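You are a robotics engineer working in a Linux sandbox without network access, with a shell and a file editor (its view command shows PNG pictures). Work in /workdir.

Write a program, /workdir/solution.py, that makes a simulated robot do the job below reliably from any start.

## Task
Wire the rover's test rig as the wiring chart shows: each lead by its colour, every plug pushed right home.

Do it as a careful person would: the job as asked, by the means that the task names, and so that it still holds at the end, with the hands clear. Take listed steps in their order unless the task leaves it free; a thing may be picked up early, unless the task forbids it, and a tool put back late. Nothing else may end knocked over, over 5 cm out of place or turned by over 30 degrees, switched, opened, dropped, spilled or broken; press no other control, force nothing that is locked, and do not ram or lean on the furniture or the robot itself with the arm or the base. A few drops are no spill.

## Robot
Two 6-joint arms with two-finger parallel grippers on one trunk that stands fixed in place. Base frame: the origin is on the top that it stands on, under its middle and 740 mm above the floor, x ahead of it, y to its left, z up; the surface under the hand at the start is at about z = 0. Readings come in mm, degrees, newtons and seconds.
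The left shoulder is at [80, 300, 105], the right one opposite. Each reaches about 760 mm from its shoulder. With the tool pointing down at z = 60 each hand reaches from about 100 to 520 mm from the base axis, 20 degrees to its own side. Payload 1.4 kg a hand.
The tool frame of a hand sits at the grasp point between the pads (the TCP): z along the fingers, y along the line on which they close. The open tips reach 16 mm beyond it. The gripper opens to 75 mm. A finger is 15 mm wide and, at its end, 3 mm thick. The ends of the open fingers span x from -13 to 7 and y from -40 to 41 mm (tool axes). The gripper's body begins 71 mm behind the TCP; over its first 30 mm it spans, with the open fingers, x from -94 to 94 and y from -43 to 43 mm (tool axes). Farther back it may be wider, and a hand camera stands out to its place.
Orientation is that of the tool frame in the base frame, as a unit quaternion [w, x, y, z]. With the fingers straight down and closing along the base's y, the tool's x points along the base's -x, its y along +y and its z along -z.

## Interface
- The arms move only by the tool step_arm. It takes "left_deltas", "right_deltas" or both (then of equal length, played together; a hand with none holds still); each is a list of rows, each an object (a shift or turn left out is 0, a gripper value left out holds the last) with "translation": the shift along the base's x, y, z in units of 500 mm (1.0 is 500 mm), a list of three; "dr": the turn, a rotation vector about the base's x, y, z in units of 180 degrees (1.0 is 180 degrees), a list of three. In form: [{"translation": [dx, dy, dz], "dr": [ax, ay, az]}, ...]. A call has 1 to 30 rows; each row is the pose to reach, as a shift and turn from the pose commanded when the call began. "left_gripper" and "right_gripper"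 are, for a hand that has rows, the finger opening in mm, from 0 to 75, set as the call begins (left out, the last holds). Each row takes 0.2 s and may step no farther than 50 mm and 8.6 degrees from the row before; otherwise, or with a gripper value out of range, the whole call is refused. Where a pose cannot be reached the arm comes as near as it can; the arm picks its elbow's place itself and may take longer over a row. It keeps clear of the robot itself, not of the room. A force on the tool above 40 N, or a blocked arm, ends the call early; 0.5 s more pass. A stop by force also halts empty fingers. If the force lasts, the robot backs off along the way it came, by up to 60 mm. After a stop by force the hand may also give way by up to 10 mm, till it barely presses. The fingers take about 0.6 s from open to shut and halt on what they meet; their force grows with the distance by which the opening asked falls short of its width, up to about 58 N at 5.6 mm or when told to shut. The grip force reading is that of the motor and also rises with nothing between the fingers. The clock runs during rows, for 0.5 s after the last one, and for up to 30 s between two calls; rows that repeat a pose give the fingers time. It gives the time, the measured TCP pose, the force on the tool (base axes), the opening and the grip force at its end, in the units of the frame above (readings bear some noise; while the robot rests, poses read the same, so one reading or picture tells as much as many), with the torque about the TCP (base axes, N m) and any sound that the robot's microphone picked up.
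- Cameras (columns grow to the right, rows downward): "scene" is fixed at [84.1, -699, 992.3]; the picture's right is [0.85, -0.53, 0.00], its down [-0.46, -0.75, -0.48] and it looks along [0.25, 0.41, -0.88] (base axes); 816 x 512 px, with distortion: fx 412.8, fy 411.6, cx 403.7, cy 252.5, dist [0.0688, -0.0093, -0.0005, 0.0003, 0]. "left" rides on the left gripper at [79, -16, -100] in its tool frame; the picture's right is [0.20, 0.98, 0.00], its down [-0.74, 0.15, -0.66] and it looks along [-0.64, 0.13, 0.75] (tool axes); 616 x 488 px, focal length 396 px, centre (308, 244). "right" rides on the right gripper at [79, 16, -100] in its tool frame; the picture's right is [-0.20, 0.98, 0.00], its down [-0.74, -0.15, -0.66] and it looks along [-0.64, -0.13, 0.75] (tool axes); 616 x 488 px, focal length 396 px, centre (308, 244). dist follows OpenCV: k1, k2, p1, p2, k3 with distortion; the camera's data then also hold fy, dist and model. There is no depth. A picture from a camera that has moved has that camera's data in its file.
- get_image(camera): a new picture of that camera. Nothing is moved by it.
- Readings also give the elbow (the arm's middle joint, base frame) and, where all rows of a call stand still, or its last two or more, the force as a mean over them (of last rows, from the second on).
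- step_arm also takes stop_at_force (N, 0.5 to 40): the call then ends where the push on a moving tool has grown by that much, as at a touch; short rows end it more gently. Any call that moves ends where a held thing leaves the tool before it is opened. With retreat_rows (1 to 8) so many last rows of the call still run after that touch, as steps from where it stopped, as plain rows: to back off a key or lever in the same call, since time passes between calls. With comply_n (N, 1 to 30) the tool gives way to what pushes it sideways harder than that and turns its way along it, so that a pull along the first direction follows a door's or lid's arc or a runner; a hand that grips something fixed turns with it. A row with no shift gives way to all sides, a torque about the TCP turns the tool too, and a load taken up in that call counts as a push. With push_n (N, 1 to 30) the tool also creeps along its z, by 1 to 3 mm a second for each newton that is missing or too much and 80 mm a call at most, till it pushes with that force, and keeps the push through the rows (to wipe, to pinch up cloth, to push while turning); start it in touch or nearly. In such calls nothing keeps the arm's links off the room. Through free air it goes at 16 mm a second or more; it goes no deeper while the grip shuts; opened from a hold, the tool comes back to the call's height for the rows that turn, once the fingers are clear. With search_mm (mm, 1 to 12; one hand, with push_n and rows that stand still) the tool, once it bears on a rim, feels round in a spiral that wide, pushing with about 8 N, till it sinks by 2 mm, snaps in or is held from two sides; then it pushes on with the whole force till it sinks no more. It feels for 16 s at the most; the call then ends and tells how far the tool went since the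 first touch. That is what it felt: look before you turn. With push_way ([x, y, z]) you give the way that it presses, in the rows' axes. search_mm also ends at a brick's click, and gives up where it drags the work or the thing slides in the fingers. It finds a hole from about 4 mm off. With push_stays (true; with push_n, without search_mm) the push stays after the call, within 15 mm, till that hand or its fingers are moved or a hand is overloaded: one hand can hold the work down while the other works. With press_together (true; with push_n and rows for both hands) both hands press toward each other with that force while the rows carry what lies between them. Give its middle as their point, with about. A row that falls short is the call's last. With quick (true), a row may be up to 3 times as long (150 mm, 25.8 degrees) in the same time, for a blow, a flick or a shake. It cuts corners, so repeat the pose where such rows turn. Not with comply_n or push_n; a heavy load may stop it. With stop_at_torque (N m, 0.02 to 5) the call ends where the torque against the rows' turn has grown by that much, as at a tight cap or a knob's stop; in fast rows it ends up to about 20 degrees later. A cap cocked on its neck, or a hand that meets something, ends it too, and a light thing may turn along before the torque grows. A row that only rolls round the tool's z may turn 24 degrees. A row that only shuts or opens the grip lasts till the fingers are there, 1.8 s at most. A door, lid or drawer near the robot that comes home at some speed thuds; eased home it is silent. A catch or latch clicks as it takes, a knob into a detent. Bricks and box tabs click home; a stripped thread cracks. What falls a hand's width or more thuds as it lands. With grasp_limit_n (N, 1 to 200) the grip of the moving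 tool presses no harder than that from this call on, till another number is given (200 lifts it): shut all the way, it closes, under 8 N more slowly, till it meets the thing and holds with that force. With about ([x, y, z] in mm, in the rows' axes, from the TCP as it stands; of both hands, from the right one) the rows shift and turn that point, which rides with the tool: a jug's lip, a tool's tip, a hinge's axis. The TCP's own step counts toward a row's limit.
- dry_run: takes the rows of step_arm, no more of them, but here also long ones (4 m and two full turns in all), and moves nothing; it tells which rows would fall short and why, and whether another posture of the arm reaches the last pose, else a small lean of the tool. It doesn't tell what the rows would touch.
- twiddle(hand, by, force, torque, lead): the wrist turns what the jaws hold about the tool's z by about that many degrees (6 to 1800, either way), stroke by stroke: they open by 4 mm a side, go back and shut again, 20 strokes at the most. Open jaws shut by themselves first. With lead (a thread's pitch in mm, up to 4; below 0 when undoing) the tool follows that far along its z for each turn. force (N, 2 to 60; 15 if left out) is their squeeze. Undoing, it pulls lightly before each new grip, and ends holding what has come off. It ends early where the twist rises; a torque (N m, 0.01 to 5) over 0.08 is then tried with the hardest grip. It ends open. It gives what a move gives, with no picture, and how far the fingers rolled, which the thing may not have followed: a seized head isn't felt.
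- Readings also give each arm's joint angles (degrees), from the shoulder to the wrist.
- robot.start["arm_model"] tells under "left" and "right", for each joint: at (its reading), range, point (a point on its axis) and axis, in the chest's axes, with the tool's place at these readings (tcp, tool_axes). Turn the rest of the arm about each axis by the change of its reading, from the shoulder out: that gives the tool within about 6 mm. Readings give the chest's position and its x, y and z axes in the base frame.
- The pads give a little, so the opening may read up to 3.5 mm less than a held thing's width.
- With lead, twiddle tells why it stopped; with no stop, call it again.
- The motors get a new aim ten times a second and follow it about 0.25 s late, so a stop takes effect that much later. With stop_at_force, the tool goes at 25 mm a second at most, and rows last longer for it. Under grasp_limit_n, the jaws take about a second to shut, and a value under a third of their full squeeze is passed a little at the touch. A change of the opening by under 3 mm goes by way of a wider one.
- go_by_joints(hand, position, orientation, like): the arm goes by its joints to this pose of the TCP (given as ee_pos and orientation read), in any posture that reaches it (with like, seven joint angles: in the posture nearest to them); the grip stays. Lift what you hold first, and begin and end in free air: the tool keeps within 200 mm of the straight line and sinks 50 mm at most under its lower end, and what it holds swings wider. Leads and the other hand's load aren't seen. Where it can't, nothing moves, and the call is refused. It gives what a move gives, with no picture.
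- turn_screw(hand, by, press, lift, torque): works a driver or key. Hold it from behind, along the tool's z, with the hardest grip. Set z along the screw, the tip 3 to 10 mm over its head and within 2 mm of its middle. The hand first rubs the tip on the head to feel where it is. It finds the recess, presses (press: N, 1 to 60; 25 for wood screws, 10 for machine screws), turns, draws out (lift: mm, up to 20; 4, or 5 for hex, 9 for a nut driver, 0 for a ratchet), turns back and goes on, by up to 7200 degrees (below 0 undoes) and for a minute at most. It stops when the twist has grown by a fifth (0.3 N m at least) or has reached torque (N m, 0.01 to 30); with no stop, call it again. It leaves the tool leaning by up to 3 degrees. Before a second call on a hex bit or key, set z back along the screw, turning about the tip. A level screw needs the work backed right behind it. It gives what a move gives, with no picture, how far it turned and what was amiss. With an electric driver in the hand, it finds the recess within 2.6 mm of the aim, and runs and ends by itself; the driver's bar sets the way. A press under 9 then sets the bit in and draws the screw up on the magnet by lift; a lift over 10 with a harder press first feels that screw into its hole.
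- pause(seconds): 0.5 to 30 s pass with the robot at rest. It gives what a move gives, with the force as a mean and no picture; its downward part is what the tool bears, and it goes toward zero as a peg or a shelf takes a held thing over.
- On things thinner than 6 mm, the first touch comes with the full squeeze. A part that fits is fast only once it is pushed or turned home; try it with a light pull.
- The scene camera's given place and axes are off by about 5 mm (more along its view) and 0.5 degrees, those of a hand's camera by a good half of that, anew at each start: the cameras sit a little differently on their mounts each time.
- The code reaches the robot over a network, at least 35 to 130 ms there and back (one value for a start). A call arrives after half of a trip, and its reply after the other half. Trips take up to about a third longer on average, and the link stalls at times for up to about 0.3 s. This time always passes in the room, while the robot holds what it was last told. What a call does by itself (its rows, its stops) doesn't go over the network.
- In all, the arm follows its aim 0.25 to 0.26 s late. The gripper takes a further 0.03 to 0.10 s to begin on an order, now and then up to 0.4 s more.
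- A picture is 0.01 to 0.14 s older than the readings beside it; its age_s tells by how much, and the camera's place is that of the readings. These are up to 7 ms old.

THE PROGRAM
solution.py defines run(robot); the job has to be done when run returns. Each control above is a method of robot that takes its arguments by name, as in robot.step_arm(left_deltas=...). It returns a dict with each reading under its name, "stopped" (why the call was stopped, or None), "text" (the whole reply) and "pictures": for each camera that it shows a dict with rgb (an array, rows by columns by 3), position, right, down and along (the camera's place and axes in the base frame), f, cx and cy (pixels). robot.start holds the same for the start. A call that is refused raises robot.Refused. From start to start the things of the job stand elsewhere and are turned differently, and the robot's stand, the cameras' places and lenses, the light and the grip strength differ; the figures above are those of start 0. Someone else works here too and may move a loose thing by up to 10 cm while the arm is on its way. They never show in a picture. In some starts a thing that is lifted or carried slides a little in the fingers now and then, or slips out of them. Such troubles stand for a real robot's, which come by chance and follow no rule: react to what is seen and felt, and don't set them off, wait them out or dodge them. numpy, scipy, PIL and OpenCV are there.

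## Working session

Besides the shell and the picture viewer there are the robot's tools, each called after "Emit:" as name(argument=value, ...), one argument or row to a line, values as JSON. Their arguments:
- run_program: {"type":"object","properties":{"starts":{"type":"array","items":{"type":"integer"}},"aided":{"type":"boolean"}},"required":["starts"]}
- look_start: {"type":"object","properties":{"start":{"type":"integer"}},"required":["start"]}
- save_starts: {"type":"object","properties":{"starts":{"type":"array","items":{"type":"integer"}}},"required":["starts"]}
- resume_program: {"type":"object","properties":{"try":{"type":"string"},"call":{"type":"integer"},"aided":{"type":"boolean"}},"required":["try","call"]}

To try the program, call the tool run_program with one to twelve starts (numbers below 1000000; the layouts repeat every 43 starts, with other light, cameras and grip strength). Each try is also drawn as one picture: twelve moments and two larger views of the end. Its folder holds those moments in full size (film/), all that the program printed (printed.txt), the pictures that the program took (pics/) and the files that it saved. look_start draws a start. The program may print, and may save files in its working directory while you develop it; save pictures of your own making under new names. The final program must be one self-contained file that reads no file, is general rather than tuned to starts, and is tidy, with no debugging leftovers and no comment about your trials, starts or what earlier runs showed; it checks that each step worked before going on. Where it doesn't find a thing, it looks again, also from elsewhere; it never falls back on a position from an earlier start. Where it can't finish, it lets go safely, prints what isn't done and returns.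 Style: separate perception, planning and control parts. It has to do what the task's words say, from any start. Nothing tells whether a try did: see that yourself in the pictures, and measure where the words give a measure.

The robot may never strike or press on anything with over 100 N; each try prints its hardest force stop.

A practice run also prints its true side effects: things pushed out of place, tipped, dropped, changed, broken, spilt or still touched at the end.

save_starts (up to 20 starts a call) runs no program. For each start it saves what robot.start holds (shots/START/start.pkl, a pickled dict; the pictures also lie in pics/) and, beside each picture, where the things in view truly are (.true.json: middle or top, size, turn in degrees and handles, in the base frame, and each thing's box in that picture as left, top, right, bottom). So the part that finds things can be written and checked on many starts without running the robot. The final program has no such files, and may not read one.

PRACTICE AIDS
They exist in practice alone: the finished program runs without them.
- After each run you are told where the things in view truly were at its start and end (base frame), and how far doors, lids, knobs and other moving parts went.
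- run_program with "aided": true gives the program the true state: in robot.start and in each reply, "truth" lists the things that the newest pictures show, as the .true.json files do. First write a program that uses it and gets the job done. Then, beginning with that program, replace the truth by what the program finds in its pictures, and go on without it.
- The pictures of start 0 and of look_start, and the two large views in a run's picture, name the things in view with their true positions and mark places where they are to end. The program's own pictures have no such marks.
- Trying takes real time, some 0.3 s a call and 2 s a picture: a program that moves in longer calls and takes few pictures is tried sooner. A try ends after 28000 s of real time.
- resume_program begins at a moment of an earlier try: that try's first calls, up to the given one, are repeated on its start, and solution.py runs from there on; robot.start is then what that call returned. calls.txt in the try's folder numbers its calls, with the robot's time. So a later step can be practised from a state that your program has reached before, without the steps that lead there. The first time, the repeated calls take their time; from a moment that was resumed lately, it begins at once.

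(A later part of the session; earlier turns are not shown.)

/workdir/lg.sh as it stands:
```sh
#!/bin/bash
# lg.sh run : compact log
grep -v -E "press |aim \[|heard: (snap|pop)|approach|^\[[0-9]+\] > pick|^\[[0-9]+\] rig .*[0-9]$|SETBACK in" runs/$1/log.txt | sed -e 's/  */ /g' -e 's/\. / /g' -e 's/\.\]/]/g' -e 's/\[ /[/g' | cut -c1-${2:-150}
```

```bash
cd /workdir && cat src/72_hands.py src/74_insert.py
```

```text
# ======================================================================================
# Control: handling plugs
# ======================================================================================

LOOSE_GAP, BLOCKED_GAP = 0.9, 1.9     # under a plug that needs another push, and under one that rests on a lead


class Handler:
    """Picks plugs up, lays them down, swivels them in the grip, and pushes or pulls those in a socket."""

    def __init__(self, scout):
        self.scout, self.room, self.planner = scout, scout.room, scout.planner

    def inspect(self, arm, plug, pin_away):
        """Look closely at a plug; give it as it really lies, and the picture."""
        facing = plug.yaw + (0 if pin_away else 180)
        facing += 65 if wrap(heading(plug.middle - FOOT[arm.side]) - facing) > 0 else -65
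        pose = self.planner.viewpoint(arm.side, arm.mount, plug.middle, 185, facing)
        if pose is None:
            raise Setback(f"there is no view of the {plug.colour} plug")
        self.scout.travel(arm, pose, GRIP_OPENING)
        view = self.scout.look(arm)
        near = [new for new in self.scout.sight_plugs(view, plug.colour) if norm(new.middle - plug.middle) < 60]
        if not near:
            self.room.plugs[plug.colour] = [known for known in self.room.plugs[plug.colour] if known is not plug]
            raise Setback(f"the {plug.colour} plug is not where it was seen")
        return near[0], view

    def pick(self, arm, plug, grasp):
        """Take a plug in a firm grip; give it as it lay, and the grasp as it was made."""
        plug, first = self.inspect(arm, plug, grasp.pin_away)
        grasp = self.planner.regrasp(grasp, plug)
        if grasp is None:
            raise Setback(f"the {plug.colour} plug lies out of reach")
        self.scout.travel(arm, grasp.pose(plug).shifted(UP * 32))
        closer = fit_plug([first, self.scout.look(arm)], plug, self.room.anchor(plug.colour) is not None)
        if closer.score > 0.25 and norm(closer.middle - plug.middle) < 20:
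            plug = closer
        if grasp.for_work and grasp.slant(plug) < PICK_SLANTS[0] + 3:
            grasp = self.planner.regrasp(grasp, plug) or grasp
        pose = grasp.pose(plug)
        arm.line(pose.shifted(UP * 16), GRIP_POINT, 12)
        arm.settle(pose.shifted(UP * 16), GRIP_POINT)
        rise = resting_height(plug.dip) - BODY_RADIUS
        self.touch_down(arm, pose.shifted(-UP * rise))
        if rise > 4:
            arm.line(arm.pose.shifted(UP * (rise - 1.5)), GRIP_POINT, 6)
        arm.grip_firmly()
        if not arm.holds_plug:
            raise Setback(f"the fingers did not close on the {plug.colour} plug alone")
        return plug, grasp

    @staticmethod
    def touch_down(arm, pose):
        """Lower the hand toward a pose, and past it, till the table stops it."""
        arm.line(pose.shifted(UP * 7), GRIP_POINT, 5)
        height = arm.pose.at(GRIP_POINT)[2]
        for depth in np.arange(-4, 14, 3):
            arm.follow([arm.joints_for(pose.shifted(-UP * depth))])
            before, height = height, arm.pose.at(GRIP_POINT)[2]
            if before - height < 1.2 and height - (pose.at(GRIP_POINT)[2] - depth) > 2:
                return

    def tow(self, arm, colour, pose):
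        arm.follow(self.planner.route(arm.side, arm.joints, arm.joints_for(pose), colour))
        self.check_grip(arm, colour)

    @staticmethod
    def check_grip(arm, colour):
        if not arm.holds_plug:
            raise Setback(f"the {colour} plug slipped out of the fingers")

    def lift(self, arm, height):
        arm.follow([self.planner.raised(arm.side, arm.joints, height)])

    def release(self, arm):
        """Open the fingers and draw them back."""
        pose = arm.pose
        arm.open(GRIP_OPENING if self.room.is_open(pose.p) else SOCKET_OPENING)
        arm.line(pose.shifted(UP * 12 - pose.R[:, 2] * 15), step=12)

    def let_go(self, arm):
        self.release(arm)
        self.lift(arm, arm.pose.p[2] + 45)

    def lay_down(self, arm, plug, grasp, laid):
        """Lay a plug that was just picked up somewhere else, towing its lead."""
        place = laid.middle * vec(1, 1, 0) + UP * resting_height(plug.dip)
        goal = grasp.pose(Plug(laid.colour, place, plug_axis(laid.yaw, plug.dip)))
        self.tow(arm, laid.colour, goal.shifted(UP * 20))
        arm.line(goal.shifted(UP * 2), GRIP_POINT, 6)
        self.let_go(arm)

    def lay_out(self, arm, layout, height):
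        """Hoist the held lead and let its other end down where it is to lie; the next tow lays it down."""
        end = layout.free_end
        over = self.planner.hanging(arm.side, layout.landing, height)
        if over is None:
            raise Setback(f"there is no room to lay the {end.colour} lead out")
        start = self.planner.raised(arm.side, arm.joints, 170)
        arm.follow([start, self.planner.hoisted(start)])
        arm.follow([self.planner.hoisted(over), over])
        arm.rest(6)
        self.check_grip(arm, end.colour)

    def put_down(self, arm, layout):
        """Leave the held plug on the table, where the layout has the free end."""
        end = layout.free_end
        grasp = self.planner.grasp(arm.side, end, True)
        if grasp is not None:
            self.tow(arm, end.colour, grasp.pose(end).shifted(UP * 26))
        self.let_go(arm)

    def grip_standing(self, arm, colour, socket, axes=None):
        """Close the fingers on the plug in a socket; give it as they hold it."""
        held = Plug(colour, GRIP_POINT, rot_y(STANDING_SLANT) @ UP, 1)
        if axes is None:
            with self.room.without(socket):
                axes = self.planner.upright(arm.side, arm.mount, held, socket)
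        if axes is None:
            raise Setback(f"socket {SOCKET_NAMES[socket]} is out of reach")

        def grip_pose(rise):
            return Pose.placing(held.point(0), self.room.rig.at(SOCKETS[socket]) + UP * rise, axes)

        self.scout.travel(arm, grip_pose(32), GRIP_OPENING)
        view = arm.look()
        if not self.scout.register(view):
            raise Setback(f"socket {SOCKET_NAMES[socket]} could not be made out")
        gap = np.clip(standing_gap([gap_evidence(view, colour, self.room.rig.at(SOCKETS[socket]))]) or 0, 0, 3)
        for rise in (30, 14, gap):
            arm.line(grip_pose(rise), GRIP_POINT, 6)
            arm.settle(grip_pose(rise), GRIP_POINT, 1.5)
        arm.grip_gently()
        if arm.opening < 9:
            del self.room.seated[socket]
            raise Setback(f"the {colour} plug has left socket {SOCKET_NAMES[socket]}")
        return held

    @staticmethod
    def push_home(arm, held):
        """Push a plug down its socket till it goes no further, or plainly is not in it."""
        with suppress(Setback):
            for force, step in arm.press(held.tip, -UP, uprighted(arm.pose.R, held)):
                depth = TOP - arm.pose.at(held.tip)[2]
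                if (force > 10 and depth < 4.5) or (force > 14 and depth > PIN_LENGTH - 2 and step < 0.8):
                    break
        arm.relax()

    @staticmethod
    def pull_out(arm, held):
        """Draw a plug up out of its socket; tell whether it came."""
        start = arm.pose
        for _ in arm.press(GRIP_POINT, UP, start.R):
            if arm.pose.at(held.tip)[2] > TOP - 2:
                arm.line(start.shifted(UP * max(TOP + 12 - start.at(held.tip)[2], 5)), GRIP_POINT, 6)
                return True
        arm.relax()
        return False

    def leave(self, arm, socket):
        """Let go of a plug in its socket; give the gap that is seen under it."""
        self.release(arm)
        gap = self.scout.gap_seen(arm, socket) or 0
        self.lift(arm, arm.pose.p[2] + 45)
        return gap

    def push_again(self, arm, colour, socket):
        """Push a seated plug once more; give the gap that is then seen under it."""
        self.push_home(arm, self.grip_standing(arm, colour, socket))
        return self.leave(arm, socket)

    def turn(self, arm, colour, socket, axes, angle):
        """Turn a seated plug in its socket, and push it again; give the gap that is then seen under it."""
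        held = self.grip_standing(arm, colour, socket, axes)
        start, hole = arm.pose, self.room.rig.at(SOCKETS[socket])
        spindle = start.local(hole)
        for part in np.linspace(0, angle, 2 + int(abs(angle) / 35))[1:]:
            arm.line(Pose.placing(spindle, hole, rot_z(part) @ start.R), spindle, load=arm.loading(spindle, -2 * UP))
        self.push_home(arm, held)
        return self.leave(arm, socket)

    def leave_home(self, arm, colour, socket):
        """Leave a plug in its socket, pushing it again if it stands proud; tell whether it then seems home."""
        return self.leave(arm, socket) <= LOOSE_GAP or self.push_again(arm, colour, socket) < BLOCKED_GAP

    def unplug(self, arm, colour, socket):
        """Pull a seated plug out; give it as the fingers hold it."""
        held = self.grip_standing(arm, colour, socket)
        if not self.pull_out(arm, held):
            raise Setback(f"the {colour} plug would not come out")
        del self.room.seated[socket]
        return held

    def swivel(self, arm, slant, layout):
        """Turn the held plug toward the camera: its pin bears on the rig while the hand circles round it."""
        colour = layout.free_end.colour
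        plan = self.planner.swivel(arm.side, slant, layout, layout.socket in self.room.seated)
        if plan is None:
            raise Setback(f"there is no room to swivel the {colour} plug")
        self.tow(arm, colour, plan.poses()[0].shifted(UP * 28 - level(plan.yaw) * 12))
        before = self.room.rig
        self.scout.look(arm)
        moved = self.room.rig @ before.inverse()
        poses, ahead = [moved @ pose for pose in plan.poses()], moved.R @ level(plan.yaw)
        arm.line(poses[0].shifted(-ahead * 9), PIVOT, 8)
        arm.settle(poses[0].shifted(-ahead * 9), PIVOT, 1.5)
        arm.grip_lightly()
        with suppress(Setback):
            self._circle(arm, poses, ahead)
        arm.grip_firmly()
        self.check_grip(arm, colour)
        arm.line(arm.pose.shifted(-ahead * 6))
        self.lift(arm, 85)
        self.check_grip(arm, colour)

    @staticmethod
    def _circle(arm, poses, ahead):
        """Go through the poses of a swivel, pushing ahead just hard enough to keep up with them."""
        push = 0.8
        for pose in poses:
            for _ in range(5):
                arm.follow([arm.joints_for(pose)], load=arm.loading(PIVOT, ahead * push))
                behind = (pose.at(PIVOT) - arm.pose.at(PIVOT)) @ ahead
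                push = np.clip(push + np.clip(0.15 * behind, -0.5, 0.5), 0.3, 3.5)
                if behind < 3:
                    break


class Insertion:
    """Puts the held plug into a socket.

    The joints stop a little at random, but the readings tell where. So the tip is set over the hole by
    repeated run-ups of two joints and let down by the shoulder alone. It first lands beside the hole, which
    tells how far the plug is from the camera. Each miss is measured in a picture.
    """

    TURRET, SHOULDER, WRIST = 0, 1, 3
    HOVERS, LANDINGS = 4, 6

    def __init__(self, handler, arm, colour, socket, held=None):
        self.handler, self.scout, self.planner = handler, handler.scout, handler.planner
        self.arm, self.colour, self.socket = arm, colour, socket
        self.pivot, self.doubt = held.middle if held else vec(6, 0, 10.5), 3
        self.views, self.held = [], held
        self.lags, self.rest = [arm.LAG], None

    @property
    def hole(self):
        return self.scout.room.rig.at(SOCKETS[self.socket])

    @property
    def ball(self):
        """The middle of the pin's round tip, in the tool frame."""
        return self.held.point(TIP_BALL)

    @property
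    def lean(self):
        return norm(turn_of(uprighted(self.arm.pose.R, self.held) @ self.arm.pose.R.T))

    def look(self):
        """Fit the held plug to a new picture, and to the last ones unless it has slid; tell if the rig was seen."""
        view = self.arm.look()
        registered = self.scout.register(view)
        self.held = fit_held([view], self.colour, self.pivot, self.doubt)
        if self.views:
            pooled = fit_held(self.views + [view], self.colour, self.pivot, self.doubt)
            if edge_match(view, pooled) > 0.9 * edge_match(view, self.held) or self.held.score < 0.5:
                self.held = pooled
            else:
                self.views = []
        self.views = self.views[-2:] + [view]
        return registered

    def plug_sits_well(self):
        """Whether the plug was made out, at a slant and a depth in the fingers that will do."""
        return (self.held.score > 0.4 and WORK_SLANTS[0] < slant_of(self.held) < WORK_SLANTS[1]
                and 5 < grip_spot(self.held) < 26)

    def run(self):
        for _ in range(self.HOVERS):
            self._hover(self._approach())
            if self._find_hole() and self._push():
                return
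            if not self.handler.pull_out(self.arm, self.held):
                return
            self.doubt = 2
        raise Setback(f"the {self.colour} plug would not go into socket {SOCKET_NAMES[self.socket]}")

    def sweep(self, yaw):
        """Draw the pin's tip over the rig past the socket, to shove aside a lead that lies there."""
        axes, arm, tip = self._approach(), self.arm, self.held.tip
        way, aside = (self.scout.room.rig.R @ level(yaw + turn) for turn in (0, 90))
        over = Pose.placing(tip, self.hole - way * 9 + aside * 5 + UP * 9, axes)
        arm.line(over, tip, 8)
        arm.settle(over, tip, 1.5)
        self.rest = (arm.command + arm.joints) / 2
        if not self._lower(tip, self._read(tip)[2] - 14):
            arm.line(arm.pose.shifted(way * 32), tip, 3, load=arm.loading(tip, -UP * 2.5))
        arm.line(arm.pose.shifted(UP * 20), tip, 6)

    def _upright(self):
        if not self.plug_sits_well():
            raise Setback(f"the {self.colour} plug sits badly in the fingers")
        axes = self.planner.upright(self.arm.side, self.arm.mount, self.held, self.socket)
        if axes is None:
            raise Setback(f"socket {SOCKET_NAMES[self.socket]} is out of reach")
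        return axes

    def _approach(self):
        """Bring the plug over the rig, on the camera's side of the socket; give the axes that hold it upright."""
        height, chased = 22, False
        for _ in range(4):
            hole, axes = self.hole, self._upright()
            back = unit(axes[:, 0] * vec(1, 1, 0)) * (14 + height / 2)
            self.handler.tow(self.arm, self.colour, Pose.placing(self.held.tip, hole + UP * height + back, axes))
            registered = self.look()
            if registered and norm(self.hole - hole) < 10:
                return uprighted(axes, self.held)
            if registered and chased:
                raise Snag(f"the {self.colour} lead pulls the rig along")
            height, chased = 22 if registered else 75, registered
        raise Setback(f"socket {SOCKET_NAMES[self.socket]} could not be made out")

    def _hover(self, axes):
        """Hold the plug so that the shoulder alone will set it down upright beside the hole.

        It comes in low and level, so that it shoves other leads aside and does not get them under it.
        """
        arm, tip = self.arm, self.held.tip
        q = arm.joints_for(Pose.placing(tip, self.hole + axes[:, 1] * 6, axes))
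        q[self.SHOULDER] += 8 / jacobian(arm.side, q, tip)[2, self.SHOULDER]
        hover = arm.calibration.tool(arm.side, q)
        arm.line(hover.shifted(unit(axes[:, 0] * vec(1, 1, 0)) * 21), tip, 8)
        arm.line(hover, tip, 8)
        arm.settle(hover, tip, 2)
        self.rest = (arm.command + arm.joints) / 2

    def _find_hole(self):
        """Set the tip down till it sinks into the hole; give up if the plug comes to lean, or rests on a lead."""
        tip, pose = self.ball, self.arm.pose
        goal = self._read(tip) + self.hole + pose.R[:, 1] * 6 + UP * PIN_RADIUS - pose.at(tip)
        for landing in range(self.LANDINGS):
            aimed = self._aim(tip, goal, 0.3 if landing else 1.5)
            if self._lower(tip, goal[2] - (2.5 if landing else 9)):
                return landing > 0
            miss = self._measure_miss()
            if miss is None:
                return False
            if miss[2] > 1.3 and norm(miss[:2]) < 3:
                return True
            if self.lean > 5.5:
                return False
            goal = self._landing(aimed, tip, self._read(tip)[2]) + miss
            self._rise(tip, goal[2] + 3.5)
        return False

    def _push(self):
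        """Push the plug in; tell whether it is deep enough to stand by itself."""
        snaps = self.arm.link.count("snap")
        self.handler.push_home(self.arm, self.held)
        if self.arm.link.count("snap") > snaps:
            return True
        self.look()
        front = self.views[-1].tool.at(self.held.point(0)) - self.hole
        return self.held.score > 0.4 and front[2] < 6.5 and norm(front[:2]) < 2.5

    def _read(self, point):
        """Where the readings put a point of the tool."""
        return forward(self.arm.side, self.arm.joints).at(point)

    def _landing(self, q, tip, height):
        """Where, by the readings, the shoulder alone brings the tip down to a height."""
        spot, way = forward(self.arm.side, q).at(tip), jacobian(self.arm.side, q, tip)[:, self.SHOULDER]
        return spot + way * (height - spot[2]) / way[2]

    def _still(self):
        """A command that leaves the joints where they are, and does not follow those that a lead pulls on."""
        steering = np.isin(range(6), (self.TURRET, self.SHOULDER, self.WRIST))
        return np.where(steering, (self.arm.command + self.arm.joints) / 2, self.rest)

    def _aim(self, tip, goal, within):
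        """Run up with the turret and the wrist till the tip would land on the goal; give the joints' readings."""
        arm, steering = self.arm, [self.TURRET, self.SHOULDER, self.WRIST]
        for run_up in range(12):
            q = arm.joints
            slope = jacobian(arm.side, q, tip)[:, steering]
            turns = np.zeros(6)
            turns[steering] = np.linalg.solve(slope, goal - self._landing(q, tip, goal[2]))
            off = np.zeros(6)
            off[steering] = np.abs(turns[steering]) * np.linalg.norm(slope[:2], axis=0)
            moving = (off > within * (1 + run_up / 10)) | (run_up == 0)
            moving &= np.isin(range(6), (self.TURRET, self.WRIST))
            if not moving.any():
                break
            lag, still = np.nanmean(self.lags[-12:] + [arm.LAG], axis=0), self._still()
            back = np.minimum(turns, 0) - 0.5
            arm.play([np.where(moving, q + step, still)
                      for step in (back - lag, back - lag, back + lag, *[turns + lag] * 3)])
            self.lags.append(np.where(moving, arm.command - arm.joints, np.nan))
        return arm.joints

    def _lower(self, tip, floor):
        """Let the tip down till it bears on something; tell whether it got below the floor instead."""
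        arm, shoulder, command = self.arm, np.eye(6)[self.SHOULDER], self._still()
        command[self.SHOULDER] = arm.joints[self.SHOULDER] + arm.LAG[self.SHOULDER]
        free_lag = arm.LAG[self.SHOULDER] + 0.3
        while True:
            height = self._read(tip)[2]
            command = command + 0.45 * shoulder
            arm.play([command - 0.22 * shoulder, command])
            lag = (command - arm.joints)[self.SHOULDER]
            if self._read(tip)[2] < floor:
                return True
            if height - self._read(tip)[2] > 1.6:
                free_lag = lag
            elif lag > min(free_lag + 0.8, 2.6):
                return False

    def _measure_miss(self):
        """The way from the resting tip to the hole's mouth; None if it is not made out or not down on the rig."""
        if not self.look() or self.held.score < 0.4:
            return None
        view, mouth = self.views[-1], self.hole + UP * PIN_RADIUS
        if view.tool.at(self.ball)[2] > mouth[2] + 8:
            return None
        on_top = view.on_level(view.project(self.ball, view.mount), mouth[2])
        if norm(mouth - on_top) < 3.5:
            return mouth - view.tool.at(self.ball)
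        self.pivot, self.doubt = self.held.middle + view.tool.local(on_top) - self.ball, 0.4
        self.held = fit_held(self.views, self.colour, self.pivot, self.doubt, [slant_of(self.held)])
        return mouth - on_top

    def _rise(self, tip, height):
        """Take the load off the tip and lift it by the shoulder."""
        arm, command = self.arm, self._still()
        rate = jacobian(arm.side, arm.joints, tip)[2, self.SHOULDER]
        command[self.SHOULDER] = arm.joints[self.SHOULDER] - arm.LAG[self.SHOULDER]
        for _ in range(5):
            short = height - self._read(tip)[2]
            if short < 1:
                return
            command[self.SHOULDER] += short / rate
            arm.play([command.copy()] * 2)
```

```bash
cd /workdir && for s in 13 15 19 21 37 29 6 16 1 22 28 9; do echo "== $s"; grep -E "TWIST|TURN" runs/046_start$s/log.txt | sed -e 's/  */ /g' | cut -c1-200; done
```

```text
== 13
[224] TWIST yellow -167 twist 119 yaws [114.0, -50.0] z (121.0, 160.0) | y121
[253] TURN yellow -120.0 twist 2 yaws [-4.0, -50.0] z (92.0, 120.0) | y92 rig moved [-0.5 0.2] 0.0 t359 w650 c27
[271] TURN yellow -50.0 twist -49 yaws [-54.0, -50.0] z (97.0, 123.0) | y97 rig moved [ 0.1 -0. ] 0.1 t386 w693 c28
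[453] TWIST green 181 twist -138 yaws [59.0, -68.0] z (104.0, 120.0) | y93 g104
[474] TURN green 120.0 twist -21 yaws [59.0, 50.0] z (113.0, 128.0) | y96 g113 rig moved [-0. -0.4] -0.0 t675 w1330 c40
[499] TURN green 60.0 twist 38 yaws [59.0, 108.0] z (118.0, 146.0) | y94 g118 rig moved [ 0. -0.1] -0.0 t712 w1416 c41
[694] TWIST white -188 twist 60 yaws [94.0, -85.0] z (113.0, 144.0) | y72 w113 g98
[715] TURN white -100.0 twist -36 yaws [94.0, 179.0] z (115.0, 143.0) | y74 w115 g85 rig moved [-0.3 0.1] 0.1 t1034 w2310 c61
[737] TURN white -90.0 twist -111 yaws [93.0, 106.0] z (121.0, 154.0) | y76 w121 g92 rig moved [-0.2 -0.1] 0.1 t1069 w2420 c63
[938] TWIST red 344 twist -115 yaws [75.0, -64.0] z (83.0, 103.0) | y67 r83 w124 g91
[1171] TWIST blue 21 twist 32 yaws [93.0, -106.0] z (129.0, 167.0) | y67 r80 w121 g91 b129
== 15
[204] TWIST yellow -110 twist 82 yaws [100.0, -59.0] z (83.0, 102.0) | y83
[229] TURN yellow -80.0 twist 3 yaws [20.0, -58.0] z (72.0, 100.0) | y72 rig moved [0. 0.2] -0.0 t348 w633 c24
[388] TWIST green 185 twist 164 yaws [-27.0, -24.0] z (84.0, 108.0) | y67 g84
[412] TURN green 110.0 twist -87 yaws [-26.0, 84.0] z (75.0, 101.0) | y67 g75 rig moved [-0.3 -0.1] -0.0 t628 w1206 c37
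[438] TURN green 80.0 twist -8 yaws [-26.0, 163.0] z (77.0, 101.0) | y67 g77 rig moved [ 0.1 -0.1] -0.0 t667 w1272 c38
[809] TWIST white 44 twist 73 yaws [171.0, -134.0] z (127.0, 166.0) | y67 w127 g68
[1060] TWIST red 383 twist -33 yaws [63.0, 45.0] z (71.0, 95.0) | y64 r71 w121 g68
[1250] TWIST blue 24 twist -19 yaws [-7.0, -43.0] z (104.0, 114.0) | y64 r71 w107 g69 b104
== 19
[228] TWIST yellow -165 twist 154 yaws [136.0, -98.0] z (119.0, 158.0) | y119
[249] TURN yellow -110.0 twist 45 yaws [136.0, 153.0] z (95.0, 118.0) | y95 rig moved [-0.2 0.1] 0.0 t357 w555 c26
[268] TURN yellow -60.0 twist -14 yaws [136.0, 94.0] z (102.0, 125.0) | y102 rig moved [-0.1 0.2] 0.0 t386 w592 c27
[404] TWIST green -16 twist -104 yaws [29.0, -64.0] z (126.0, 161.0) | y78 g126
[603] TWIST white -190 twist 97 yaws [66.0, -80.0] z (104.0, 131.0) | y70 w104 g76
[629] TURN white -100.0 twist -4 yaws [-34.0, -80.0] z (85.0, 117.0) | y70 w85 g77 rig moved [ 0.1 -0.1] 0.0 t901 w1669 c54
[652] TURN white -90.0 twist -93 yaws [-123.0, -80.0] z (91.0, 121.0) | y71 w91 g77 rig moved [-0.2 -0. ] 0.0 t935 w1758 c55
[912] TWIST red 347 twist -74 yaws [102.0, -111.0] z (79.0, 97.0) | y68 r79 w90 g69
[1100] TWIST blue -13 twist 31 yaws [96.0, -170.0] z (123.0, 157.0) | y68 r79 w88 g69 b123
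== 21
[234] TWIST yellow -170 twist 152 yaws [100.0, 1.0] z (79.0, 109.0) | y79
[259] TURN yellow -120.0 twist 35 yaws [-17.0, 1.0] z (94.0, 109.0) | y94 rig moved [-0.3 -0.1] 0.1 t406 w634 c30
[278] TURN yellow -50.0 twist -12 yaws [-64.0, 1.0] z (96.0, 110.0) | y96 rig moved [0.1 0.2] 0.0 t436 w702 c31
[478] TWIST green 189 twist -108 yaws [98.0, -73.0] z (85.0, 109.0) | y77 g85
[502] TURN green 120.0 twist 11 yaws [98.0, 46.0] z (99.0, 112.0) | y77 g99 rig moved [ 0.3 -0.2] -0.0 t772 w1417 c46
[526] TURN green 70.0 twist 78 yaws [98.0, 113.0] z (98.0, 112.0) | y77 g98 rig moved [ 0.2 -0.1] 0.0 t810 w1505 c48
[700] TWIST white -323 twist 51 yaws [122.0, -118.0] z (78.0, 100.0) | y76 w78 g96
[725] TURN white -100.0 twist -47 yaws [122.0, 144.0] z (85.0, 109.0) | y76 w85 g89 rig moved [-0.3 0.1] 0.0 t1119 w2273 c63
[749] TURN white -100.0 twist -146 yaws [122.0, 46.0] z (67.0, 93.0) | y74 w67 g87 rig moved [-0.1 0.2] -0.0 t1157 w2383 c64
[771] TURN white -100.0 twist 122 yaws [121.0, -46.0] z (67.0, 93.0) | y74 w67 g86 rig moved [-0. 0.] 0.0 t1197 w2492 c66
[1106] TWIST red 457 twist 22 yaws [113.0, 40.0] z (82.0, 99.0) | y67 r82 w63 g73
[1301] TWIST blue 31 twist -73 yaws [-8.0, -105.0] z (105.0, 124.0) | y68 r83 w63 g73 b105
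== 37
[243] TWIST yellow -164 twist 117 yaws [160.0, -75.0] z (116.0, 143.0) | y116
[269] TURN yellow -120.0 twist -3 yaws [159.0, 166.0] z (72.0, 102.0) | y72 rig moved [-0.3 0.1] 0.0 t393 w678 c26
[438] TWIST green 185 twist -106 yaws [104.0, -57.0] z (99.0, 123.0) | y71 g99
[465] TURN green 120.0 twist 13 yaws [-138.0, -56.0] z (114.0, 131.0) | y71 g114 rig moved [ 0.1 -0.1] -0.1 t680 w1296 c38
[486] TURN green 60.0 twist 72 yaws [-79.0, -56.0] z (113.0, 130.0) | y71 g113 rig moved [ 0.1 -0.2] -0.0 t713 w1351 c40
[651] TWIST white 37 twist 22 yaws [105.0, -109.0] z (124.0, 158.0) | y71 w124 g75
[823] TWIST red 346 twist -116 yaws [104.0, -70.0] z (88.0, 106.0) | y68 r88 w124 g72
[1017] TWIST blue 15 twist 37 yaws [87.0, -72.0] z (120.0, 148.0) | y68 r82 w118 g72 b120
== 29
[197] TWIST yellow -166 twist 160 yaws [93.0, -8.0] z (86.0, 117.0) | y86
[219] TURN yellow -120.0 twist 42 yaws [-24.0, -9.0] z (90.0, 115.0) | y90 rig moved [0.2 0.1] 0.1 t321 w551 c26
[238] TURN yellow -50.0 twist -5 yaws [-71.0, -9.0] z (94.0, 117.0) | y94 rig moved [0.1 0. ] 0.0 t350 w603 c27
[405] TWIST green 194 twist 148 yaws [68.0, -170.0] z (87.0, 109.0) | y89 g87
[428] TURN green 120.0 twist -93 yaws [-174.0, -169.0] z (84.0, 109.0) | y80 g84 rig moved [-0.2 -0.3] -0.0 t627 w1137 c41
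[447] TURN green 70.0 twist -24 yaws [-105.0, -169.0] z (87.0, 110.0) | y82 g87 rig moved [-0.1 -0.1] -0.1 t656 w1202 c43
[641] TWIST white 60 twist 18 yaws [33.0, -86.0] z (126.0, 163.0) | y72 w126 g75
[663] TURN white 60.0 twist 78 yaws [33.0, -26.0] z (88.0, 114.0) | y69 w88 g72 rig moved [ 0. -0.1] -0.0 t975 w1925 c62
[937] TWIST red 353 twist -89 yaws [116.0, -98.0] z (70.0, 99.0) | y73 r70 w88 g74
[1134] TWIST blue 8 twist 70 yaws [-5.0, 11.0] z (123.0, 155.0) | y73 r67 w68 g72 b123
== 6
[242] TWIST yellow -166 twist 73 yaws [82.0, -75.0] z (124.0, 160.0) | y124
[264] TURN yellow -120.0 twist -42 yaws [82.0, 169.0] z (94.0, 114.0) | y94 rig moved [-1.7 -0.1] 0.5 t408 w766 c27
[284] TURN yellow -40.0 twist -79 yaws [82.0, 132.0] z (95.0, 116.0) | y95 rig moved [-0.9 -0. ] 0.1 t438 w834 c28
[470] TWIST green 187 twist -162 yaws [18.0, -61.0] z (82.0, 105.0) | y90 g82
[498] TURN green 120.0 twist -37 yaws [18.0, 64.0] z (76.0, 98.0) | y83 g76 rig moved [0.1 1.5] -0.0 t760 w1538 c41
[674] TWIST white 49 twist 108 yaws [140.0, -93.0] z (128.0, 164.0) | y73 w128 g67
[695] TURN white 50.0 twist 158 yaws [140.0, -44.0] z (73.0, 100.0) | y69 w73 g63 rig moved [ 0. -0.] -0.0 t1069 w2400 c58
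[882] TWIST red 356 twist -109 yaws [102.0, -96.0] z (54.0, 89.0) | y67 r54 w73 g61
[1200] TWIST blue 1 twist 107 yaws [139.0, -89.0] z (81.0, 118.0) | y67 r54 w64 g61 b81
== 16
[216] TWIST yellow -160 twist 119 yaws [70.0, -57.0] z (81.0, 106.0) | y81
[240] TURN yellow -120.0 twist -0 yaws [-49.0, -57.0] z (72.0, 108.0) | y72 rig moved [-0.2 0.2] 0.0 t341 w589 c23
[422] TWIST green 172 twist -71 yaws [104.0, -96.0] z (95.0, 116.0) | y71 g95
[446] TURN green 120.0 twist 47 yaws [-138.0, -96.0] z (95.0, 120.0) | y71 g95 rig moved [ 0.2 -0.5] -0.0 t644 w1234 c39
[466] TURN green 50.0 twist 95 yaws [-90.0, -96.0] z (96.0, 119.0) | y71 g96 rig moved [-0.1 0.1] -0.0 t673 w1293 c40
[748] TWIST white -194 twist 95 yaws [104.0, -110.0] z (107.0, 130.0) | y71 w107 g68
[770] TURN white -100.0 twist -3 yaws [6.0, -110.0] z (118.0, 139.0) | y71 w118 g68 rig moved [-0.2 0.1] 0.1 t1118 w2294 c69
[792] TURN white -90.0 twist -91 yaws [-81.0, -111.0] z (124.0, 151.0) | y71 w124 g68 rig moved [-0.2 0. ] 0.1 t1151 w2379 c71
[953] TWIST red 339 twist -99 yaws [88.0, -111.0] z (76.0, 100.0) | y69 r76 w126 g67
[1165] TWIST blue 18 twist -42 yaws [60.0, 162.0] z (108.0, 130.0) | y69 r77 w115 g67 b108
== 1
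[197] TWIST yellow -163 twist 61 yaws [7.0, -65.0] z (121.0, 159.0) | y121
[219] TURN yellow -120.0 twist -43 yaws [-95.0, -65.0] z (124.0, 162.0) | y124 rig moved [-0.9 1.2] 0.3 t306 w569 c24
[676] TWIST white -340 twist 89 yaws [73.0, -105.0] z (87.0, 109.0) | y121 w87 g29
[701] TURN white -70.0 twist 19 yaws [3.0, -105.0] z (69.0, 99.0) | y113 w69 g29 rig moved [-0.2 -0.3] -0.0 t1056 w1881 c76
[727] TURN white -70.0 twist -52 yaws [-67.0, -105.0] z (69.0, 99.0) | y112 w69 g29 rig moved [-0.1 -0.1] -0.0 t1091 w1980 c78
[752] TURN white -70.0 twist -120 yaws [-135.0, -106.0] z (68.0, 98.0) | y111 w68 g29 rig moved [-0. -0.1] -0.0 t1126 w2072 c79
[773] TURN white -70.0 twist 170 yaws [156.0, -106.0] z (67.0, 98.0) | y111 w67 g29 rig moved [ 0.1 -0.2] -0.0 t1156 w2162 c81
[793] TURN white -60.0 twist 111 yaws [97.0, -106.0] z (69.0, 98.0) | y111 w69 g29 rig moved [-0. 0.1] -0.0 t1186 w2249 c82
[1018] TWIST red 346 twist -27 yaws [80.0, -51.0] z (96.0, 111.0) | y100 r96 w69 g29
[1040] TURN red 40.0 twist 12 yaws [79.0, -11.0] z (99.0, 135.0) | y105 r99 w69 g29 rig moved [-0. -0.] -0.1 t1549 w3079 c99
[1064] TURN red 40.0 twist 52 yaws [79.0, 29.0] z (102.0, 142.0) | y104 r102 w69 g29 rig moved [-0.2 0. ] -0.0 t1582 w3182 c100
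[1085] TURN red 40.0 twist 90 yaws [79.0, 67.0] z (99.0, 140.0) | y105 r99 w69 g29 rig moved [-0.3 -0.2] -0.0 t1611 w3284 c102
[1108] TURN red 40.0 twist 130 yaws [79.0, 107.0] z (94.0, 134.0) | y104 r94 w69 g29 rig moved [-0.1 -0. ] -0.0 t1642 w3377 c103
[1132] TURN red 40.0 twist 169 yaws [79.0, 146.0] z (91.0, 130.0) | y104 r91 w69 g29 rig moved [ 0.2 -0. ] -0.0 t1674 w3472 c105
[1153] TURN red 40.0 twist -153 yaws [79.0, -176.0] z (90.0, 127.0) | y105 r90 w69 g29 rig moved [-0.1 -0. ] -0.0 t1703 w3560 c106
[1175] TURN red 40.0 twist -115 yaws [79.0, -138.0] z (90.0, 125.0) | y105 r90 w69 g29 rig moved [-0. -0.] 0.0 t1734 w3651 c107
[1197] TURN red 40.0 twist -76 yaws [79.0, -99.0] z (88.0, 123.0) | y105 r88 w69 g29 rig moved [-0. -0.] 0.0 t1764 w3733 c109
[1490] TWIST blue -361 twist -149 yaws [-158.0, -107.0] z (103.0, 116.0) | y104 r88 w69 g29 b103
[1520] TURN blue -120.0 twist 90 yaws [83.0, -108.0] z (105.0, 121.0) | y104 r88 w68 g29 b105 rig moved [-0.3 -0.2] -0.0 t2251 w4743 c134
[1544] TURN blue -120.0 twist -28 yaws [-36.0, -108.0] z (106.0, 143.0) | y104 r88 w68 g29 b106 rig moved [ 0.1 -0.1] 0.0 t2290 w4843 c135
[1572] TURN blue -120.0 twist -147 yaws [-155.0, -108.0] z (106.0, 130.0) | y104 r88 w68 g29 b106 rig moved [-0.1 -0.1] -0.0 t2332 w4928 c137
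== 22
[225] TWIST yellow -165 twist 110 yaws [79.0, -58.0] z (129.0, 172.0) | y129
[248] TURN yellow -120.0 twist 1 yaws [-16.0, -60.0] z (131.0, 171.0) | y131 rig moved [-23.4 -5.4] 5.9 t360 w617 c27
[432] TWIST yellow -187 twist 25 yaws [-28.0, -28.0] z (69.0, 105.0) | y69
[454] TURN yellow -120.0 twist -79 yaws [-28.0, -134.0] z (65.0, 93.0) | y65 rig moved [-0.2 -0.2] 0.0 t661 w1256 c43
[477] TURN yellow -70.0 twist -147 yaws [-28.0, 160.0] z (65.0, 93.0) | y65 rig moved [0. 0.1] -0.0 t698 w1326 c44
[634] TWIST green 183 twist -88 yaws [79.0, -63.0] z (90.0, 115.0) | y66 g90
[659] TURN green 120.0 twist 31 yaws [-163.0, -62.0] z (105.0, 119.0) | y66 g105 rig moved [ 0.2 -0.6] -0.0 t950 w1916 c58
[681] TURN green 60.0 twist 89 yaws [-105.0, -62.0] z (109.0, 124.0) | y66 g109 rig moved [-0.1 -0.1] -0.0 t982 w1993 c60
[842] TWIST white -191 twist 94 yaws [80.0, -63.0] z (108.0, 135.0) | y64 w108 g82
[862] TURN white -100.0 twist -7 yaws [-21.0, -63.0] z (86.0, 113.0) | y65 w86 g80 rig moved [-0.2 -0.1] 0.0 t1263 w2756 c77
[883] TURN white -90.0 twist -95 yaws [-108.0, -63.0] z (89.0, 110.0) | y65 w89 g88 rig moved [-0.1 -0. ] 0.0 t1297 w2856 c79
== 28
[194] TWIST yellow -160 twist 62 yaws [51.0, -94.0] z (131.0, 175.0) | y131
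[221] TURN yellow -120.0 twist -48 yaws [50.0, 159.0] z (127.0, 167.0) | y127 rig moved [-0.9 0.8] 0.3 t325 w583 c26
[381] TWIST green 191 twist -159 yaws [53.0, -128.0] z (94.0, 118.0) | y109 g94
[405] TURN green 120.0 twist nan yaws [170.0] z (91.0, 119.0) | y111 g91 rig moved [-0.7 -1. ] 0.0 t601 w1163 c39
[430] TURN green 70.0 twist 28 yaws [-122.0, -127.0] z (95.0, 124.0) | y113 g95 rig moved [-0.1 0. ] -0.1 t637 w1235 c40
[704] TWIST white 49 twist 39 yaws [38.0, -95.0] z (116.0, 143.0) | y111 w116 g84
[724] TURN white 50.0 twist 87 yaws [38.0, -46.0] z (121.0, 155.0) | y111 w121 g83 rig moved [-0.3 -0.2] -0.0 t1098 w2248 c91
== 9
[539] TWIST yellow -205 twist 149 yaws [65.0, -33.0] z (115.0, 152.0) | y115
[566] TURN yellow -120.0 twist 29 yaws [-56.0, -33.0] z (88.0, 112.0) | y88 rig moved [ 1.2 -0.2] 0.6 t810 w1385 c46
[591] TURN yellow -80.0 twist -48 yaws [-132.0, -33.0] z (94.0, 119.0) | y94 rig moved [-0. 0.1] 0.7 t848 w1464 c47
```

```bash
cd /workdir && cat dev/tr.py | head -150; ./lg.sh 046_start22 170 | sed -n 1,70p
```

```text
import builtins
_log=None
def say(*a):
    global _log
    _log=_log or open('log.txt','w'); builtins.print(f'[{Dev.calls}]',*a,file=_log,flush=True)
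T0=_time.time()
def clock(): return 't%.0f w%.0f c%.0f'%(Dev.job.link.reply['time'],_time.time()-T0,_time.process_time())
def print(*a): say('**',*a,clock()); builtins.print(f'[{Dev.calls}]',*a)
def hs(h): return 'slant %.1f s %.1f x %.1f y %.1f sc %.2f'%(slant_of(h),grip_spot(h),h.middle[0]+(10.5-h.middle[2])*h.axis[0]/h.axis[2],h.middle[1],h.score)
def rl(p): return Dev.room.rig.local(p).round(0)
_short=short
def short(x):
    if isinstance(x,Layout): return f'L({SOCKET_NAMES[x.socket]} end {rl(x.free_end.middle)[:2]} land {rl(x.landing)[:2]})'
    if isinstance(x,Plug): return f'{x.colour}{x.middle.round(0)} rig{rl(x.middle)[:2]} y{x.yaw:.0f} d{x.dip:.0f} s{x.score:.2f}'
    return _short(x) if not isinstance(x,(tuple,list)) else '['+' '.join(short(y) for y in x[:6])+']'
def true_gaps():
    return ' '.join('%s%.1f'%(t['name'][0],t['centre'][2]-51) for t in Dev.truth if t['name'].endswith('jack plug') and 45<t['centre'][2]<66)
_sw=Handler.swivel
def _swivel(self,arm,slant,layout):
    f=Planner.swivel
    def g(s,*a):
        r=f(s,*a); say('  swivel',short(r)); return r
    Planner.swivel=g
    try: _sw(self,arm,slant,layout)
    finally: Planner.swivel=f
Handler.swivel=_swivel
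_press=Arm.press
def press(self,point,way,axes):
    for force,step in _press(self,point,way,axes):
        say('      press',way[2],force,'step %.1f depth %.1f'%(step,TOP-self.pose.at(point)[2]),'w',self.opening,'F',self.link.reply[self.side+'_contact_force'],'turn',turn_of(self.pose.R@axes.T)); yield force,step
Arm.press=press
after(Insertion,'_aim',lambda s,r,tip,goal,w: setattr(s,'note','aim %s h %.1f lean %.1f'%((s._landing(r,tip,goal[2])-goal)[:2],s._read(tip)[2]-goal[2],s.lean)))
after(Insertion,'_lower',lambda s,r,tip,floor: say('    ',s.note,'lower',r,'%.1f'%(s._read(tip)[2]-floor)) if r else setattr(s,'note',s.note+' lag %.1f'%(s.arm.command-s.arm.joints)[1]))
after(Insertion,'_measure_miss',lambda s,r: say('    ',s.note,'miss',r if r is None else s.scout.room.rig.R.T@r,hs(s.held),len(s.views),'lean %.1f'%s.lean))
after(Insertion,'_push',lambda s,r: say('    PUSH',r,s.colour,SOCKET_NAMES[s.socket],hs(s.held),clock()))
after(Insertion,'_approach',lambda s,r: say('    approach',hs(s.held),'turn %.0f'%wrap(heading(-r[:,0])-heading(s.scout.room.rig.R[:,1]))))
_il=Insertion.look
def il(s):
    first=s.held is None; r=_il(s)
    if first: say('   sits',s.plug_sits_well(),hs(s.held))
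    return r
Insertion.look=il
after(Scout,'gap_seen',lambda s,r,arm,k: say('    gap',SOCKET_NAMES[k],s.room.seated[k],r,'true',true_gaps()))
Dev.audit=False
_gaps=Scout.seated_gaps
def gaps(s):
    Dev.audit=True; r=_gaps(s); Dev.audit=False; say('AUDIT',r,'true',true_gaps(),clock()); return r
Scout.seated_gaps=gaps
after(Arm,'grip_firmly',lambda s,r: None if s.holds_plug else say('   grip',s.opening,s.squeeze,'at',s.pose.at(GRIP_POINT)))
after(Scout,'register',lambda s,r,v: None if r or (v.sample(v.clear,s.room.rig.at(MARKS[None]))>.9).sum()<5 else say('   (not registered)'))
after(Scout,'read_chart',lambda s,r: say('chart',s.room.chart.p,'%.0f'%heading(s.room.chart.R[:,0]),r))
after(Scout,'calibrate',lambda s,r: say('rig',s.room.rig.p,'%.0f'%heading(s.room.rig.R[:,0]),s.worker.side,clock()))
after(Scout,'find_rig_again',lambda s,r: say('rig',s.room.rig.p,'%.0f'%heading(s.room.rig.R[:,0])))
after(Scout,'search',lambda s,r,cols,*a: [say('search',short(s.room.plugs[c])) for c in cols])
trace(Handler,'pick','lay_down','lay_out','unplug','put_down','push_again'); trace(Job,'reseat','rearrange','lay_out_anew'); trace(Insertion,'sweep')
_init=Job.__init__
def _job(self,robot):
    Dev.job=self; _init(self,Spy(robot)); Dev.room=self.room
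Job.__init__=_job
def capped(f):
    def g(self,*a):
        if _time.time()>DEADLINE or Dev.setbacks>=MAX_SETBACKS: raise GiveUp('dev cap')
        return f(self,*a)
    return g
Dev.setbacks=0
after(Job,'recover',lambda s,r,*a: setattr(Dev,'setbacks',Dev.setbacks+1))
Job.first_end=capped(Job.first_end); Job.second_end=capped(Job.second_end)
Insertion.note=''
def lead_truth(col):
    p=[t for t in Dev.truth if t['name']==col+' jack plug' and 50<t['centre'][2]<58]; l=[t for t in Dev.truth if t['name']==col+' patch lead']
    tw=wrap(p[0]['yaw']+p[1]['yaw']-2*heading(np.subtract(p[0]['centre'],p[1]['centre']))) if len(p)==2 else np.nan
    return 'twist %.0f yaws %s z %s'%(tw,[t['yaw'] for t in p],l and (l[0]['centre'][2],l[0]['top_z']))
def heights(): return ' '.join('%s%.0f'%(t['name'][0],t['centre'][2]) for t in Dev.truth if t['name'].endswith('patch lead') and t['centre'][2]>25)
after(Planner,'twist',lambda s,r,a,*k: say('TWIST',s.room.seated[a],'%.0f'%r,lead_truth(s.room.seated[a]),'|',heights()))
_turn=Handler.turn
def turn(s,arm,col,k,axes,angle):
    b=s.room.rig; r=_turn(s,arm,col,k,axes,angle); say('TURN',col,angle,lead_truth(col),'|',heights(),'rig moved',(s.room.rig.p-b.p)[:2],'%.1f'%wrap(heading(s.room.rig.R[:,0])-heading(b.R[:,0])),clock()); return r
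Handler.turn=turn
Job.reseat=capped(Job.reseat)
[27] chart [522.2 -176.5 1 ] -88 {'red': (1, 5), 'green': (3, 6), 'blue': (4, 9), 'yellow': (0, 7), 'white': (2, 8)}
[50] search [red[335 -547 5] rig[380 34] y-175 d0 s0.96 red[632 -522 3] rig[343 330] y5 d0 s0.86]
[50] search [green[182 -749 2] rig[587 -111] y-163 d-0 s0.78 green[472 -662 -1] rig[490 175] y17 d1 s0.75]
[50] search [blue[301 202 2] rig[-367 -28] y-178 d-1 s0.82 blue[595 214 2] rig[-391 265] y2 d0 s0.82]
[50] search [yellow[566 123 2] rig[-299 240] y-8 d0 s0.97 yellow[275 158 2] rig[-322 -52] y171 d-2 s0.94]
[50] search [white[460 179 3] rig[-351 132] y-0 d1 s0.91 white[169 175 2] rig[-336 -159] y180 d-0 s0.88]
[50] search [yellow[566 123 2] rig[-299 240] y-8 d0 s0.97 yellow[275 158 2] rig[-322 -52] y171 d-2 s0.94]
[62] < pick [yellow[276 161 3] rig[-326 -51] y172 d1 s0.96 G(left t7 toward)] 0s
[62] > lay_down left yellow[276 161 3] rig[-326 -51] y172 d1 s0.96 G(left t7 toward) yellow[134 71 6] rig[-230 -190] y160 d-0 s0.00
[67] search [yellow[134 71 6] rig[-230 -190] y160 d-0 s0.00 yellow[424 106 3] rig[-276 98] y7 d1 s0.00]
[80] < pick [yellow[135 72 5] rig[-231 -189] y160 d-0 s0.88 G(right t28 away)] 1s
[80] > lay_out right L(A end [-271 22] land [-334 84]) 335
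[83] swivel S([-150 -41 0] y-2 a-62 t35)
[102] sits True slant 6.4 s 13.7 x 6.9 y 0.4 sc 0.85
[135] PUSH True yellow A slant 6.8 s 14.6 x 6.4 y 0.2 sc 0.86 t204 w328 c19
[138] gap A yellow 0.25 true y0.0
[142] search [yellow[347 98 9] rig[-265 22] y40 d14 s0.99]
[154] < pick [yellow[357 95 5] rig[-263 31] y45 d0 s0.82 G(right t28 away)] 1s
[154] swivel S([-150 -41 0] y-2 a-62 t35)
[174] sits False slant -6.1 s 8.2 x 7.6 y 0.6 sc 0.84
[174] swivel S([-150 -41 0] y-2 a-6 t35)
[193] sits True slant 15.7 s 12.1 x 12.6 y 0.4 sc 0.96
[221] PUSH True yellow TILT SENSOR slant 16.8 s 13.1 x 12.1 y 0.3 sc 0.95 t320 w533 c25
[224] gap TILT SENSOR yellow -0.25 true y0.0 y0.0
[225] TWIST yellow -165 twist 110 yaws [79.0, -58.0] z (129.0, 172.0) | y129
[247] gap A yellow 0.75 true y2.0 y1.0
[248] TURN yellow -120.0 twist 1 yaws [-16.0, -60.0] z (131.0, 171.0) | y131 rig moved [-23.4 -5.4] 5.9 t360 w617 c27
[260] grip 0.0 28.4 at [273.7 -69.8 49.3]
[260] ** Trying again: the yellow plug has left socket A t380 w644 c29
[277] search []
[277] > lay_out_anew yellow 7
[277] > unplug right yellow 7
[291] < unplug yellow[1 0 10] rig[-153 -270] y0 d-78 s1.00 1s
[291] > lay_out right L(A end [-272 -1] land [-342 54]) 255
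[330] PUSH True yellow A slant 10.8 s 14.2 x 1.6 y 0.0 sc 0.70 t483 w821 c35
[333] gap A yellow 0.0 true y0.0
[337] search [yellow[234 49 19] rig[-195 -33] y42 d33 s0.97]
[349] < pick [yellow[242 44 3] rig[-190 -26] y61 d-0 s0.84 G(right t28 away)] 1s
[349] swivel S([-36 -28 18.5] y2 a-61 t35)
[373] sits True slant 13.2 s 12.1 x 11.7 y 0.5 sc 0.96
[412] PUSH True yellow TILT SENSOR slant 14.1 s 13.3 x 10.7 y 0.3 sc 0.90 t600 w1092 c40
[415] gap TILT SENSOR yellow 2.25 true y3.0 y0.0
[416] > push_again right yellow 7
[431] gap TILT SENSOR yellow 1.5 true y2.0 y0.0
[432] < push_again 1.50 1s
[432] TWIST yellow -187 twist 25 yaws [-28.0, -28.0] z (69.0, 105.0) | y69
[453] gap A yellow -0.25 true y3.0 y0.0
[454] TURN yellow -120.0 twist -79 yaws [-28.0, -134.0] z (65.0, 93.0) | y65 rig moved [-0.2 -0.2] 0.0 t661 w1256 c43
[476] gap A yellow -0.25 true y3.0 y0.0
[477] TURN yellow -70.0 twist -147 yaws [-28.0, 160.0] z (65.0, 93.0) | y65 rig moved [0 0.1] -0.0 t698 w1326 c44
[477] search [green[182 -749 2] rig[600 -112] y-163 d-0 s0.78 green[472 -662 -1] rig[524 181] y17 d1 s0.75]
[490] < pick [green[186 -743 9] rig[594 -108] y-162 d0 s0.74 G(right t22 away)] 1s
[490] > lay_out right L(D end [235 23] land [297 85]) 335
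[493] swivel S([54 -28 18.5] y2 a-61 t35)
[519] sits True slant 4.2 s 9.4 x 10.5 y 0.8 sc 0.68
[545] PUSH True green D slant 4.7 s 11.1 x 9.4 y 0.5 sc 0.76 t795 w1508 c48
[548] gap D green 0.0 true y3.0 y0.0 g0.0
[551] search [green[315 -367 4] rig[223 34] y-41 d6 s0.89]
[561] < pick [green[314 -368 6] rig[224 33] y-41 d0 s0.77 G(right t28 away)] 1s
[561] swivel S([0 -28 18.5] y2 a-61 t35)
[584] sits True slant 6.8 s 15.1 x 7.4 y 0.6 sc 0.49
[630] PUSH True green RANGE SENSOR slant 10.5 s 17.9 x 6.3 y 0.2 sc 0.73 t907 w1812 c56
[633] gap RANGE SENSOR green -0.5 true y3.0 y0.0 g0.0 g0.0
[634] TWIST green 183 twist -88 yaws [79.0, -63.0] z (90.0, 115.0) | y66 g90
[658] gap D green -0.25 true y3.0 y0.0 g0.0 g0.0
[659] TURN green 120.0 twist 31 yaws [-163.0, -62.0] z (105.0, 119.0) | y66 g105 rig moved [0.2 -0.6] -0.0 t950 w1916 c58
[680] gap D green -0.75 true y3.0 y0.0 g0.0 g0.0
[681] TURN green 60.0 twist 89 yaws [-105.0, -62.0] z (109.0, 124.0) | y66 g109 rig moved [-0.1 -0.1] -0.0 t982 w1993 c60
[681] search [white[460 179 3] rig[-318 197] y-0 d1 s0.91 white[169 175 2] rig[-324 -95] y180 d-0 s0.88]
[693] < pick [white[171 176 9] rig[-324 -93] y178 d-1 s0.86 G(left t7 toward)] 1s
```

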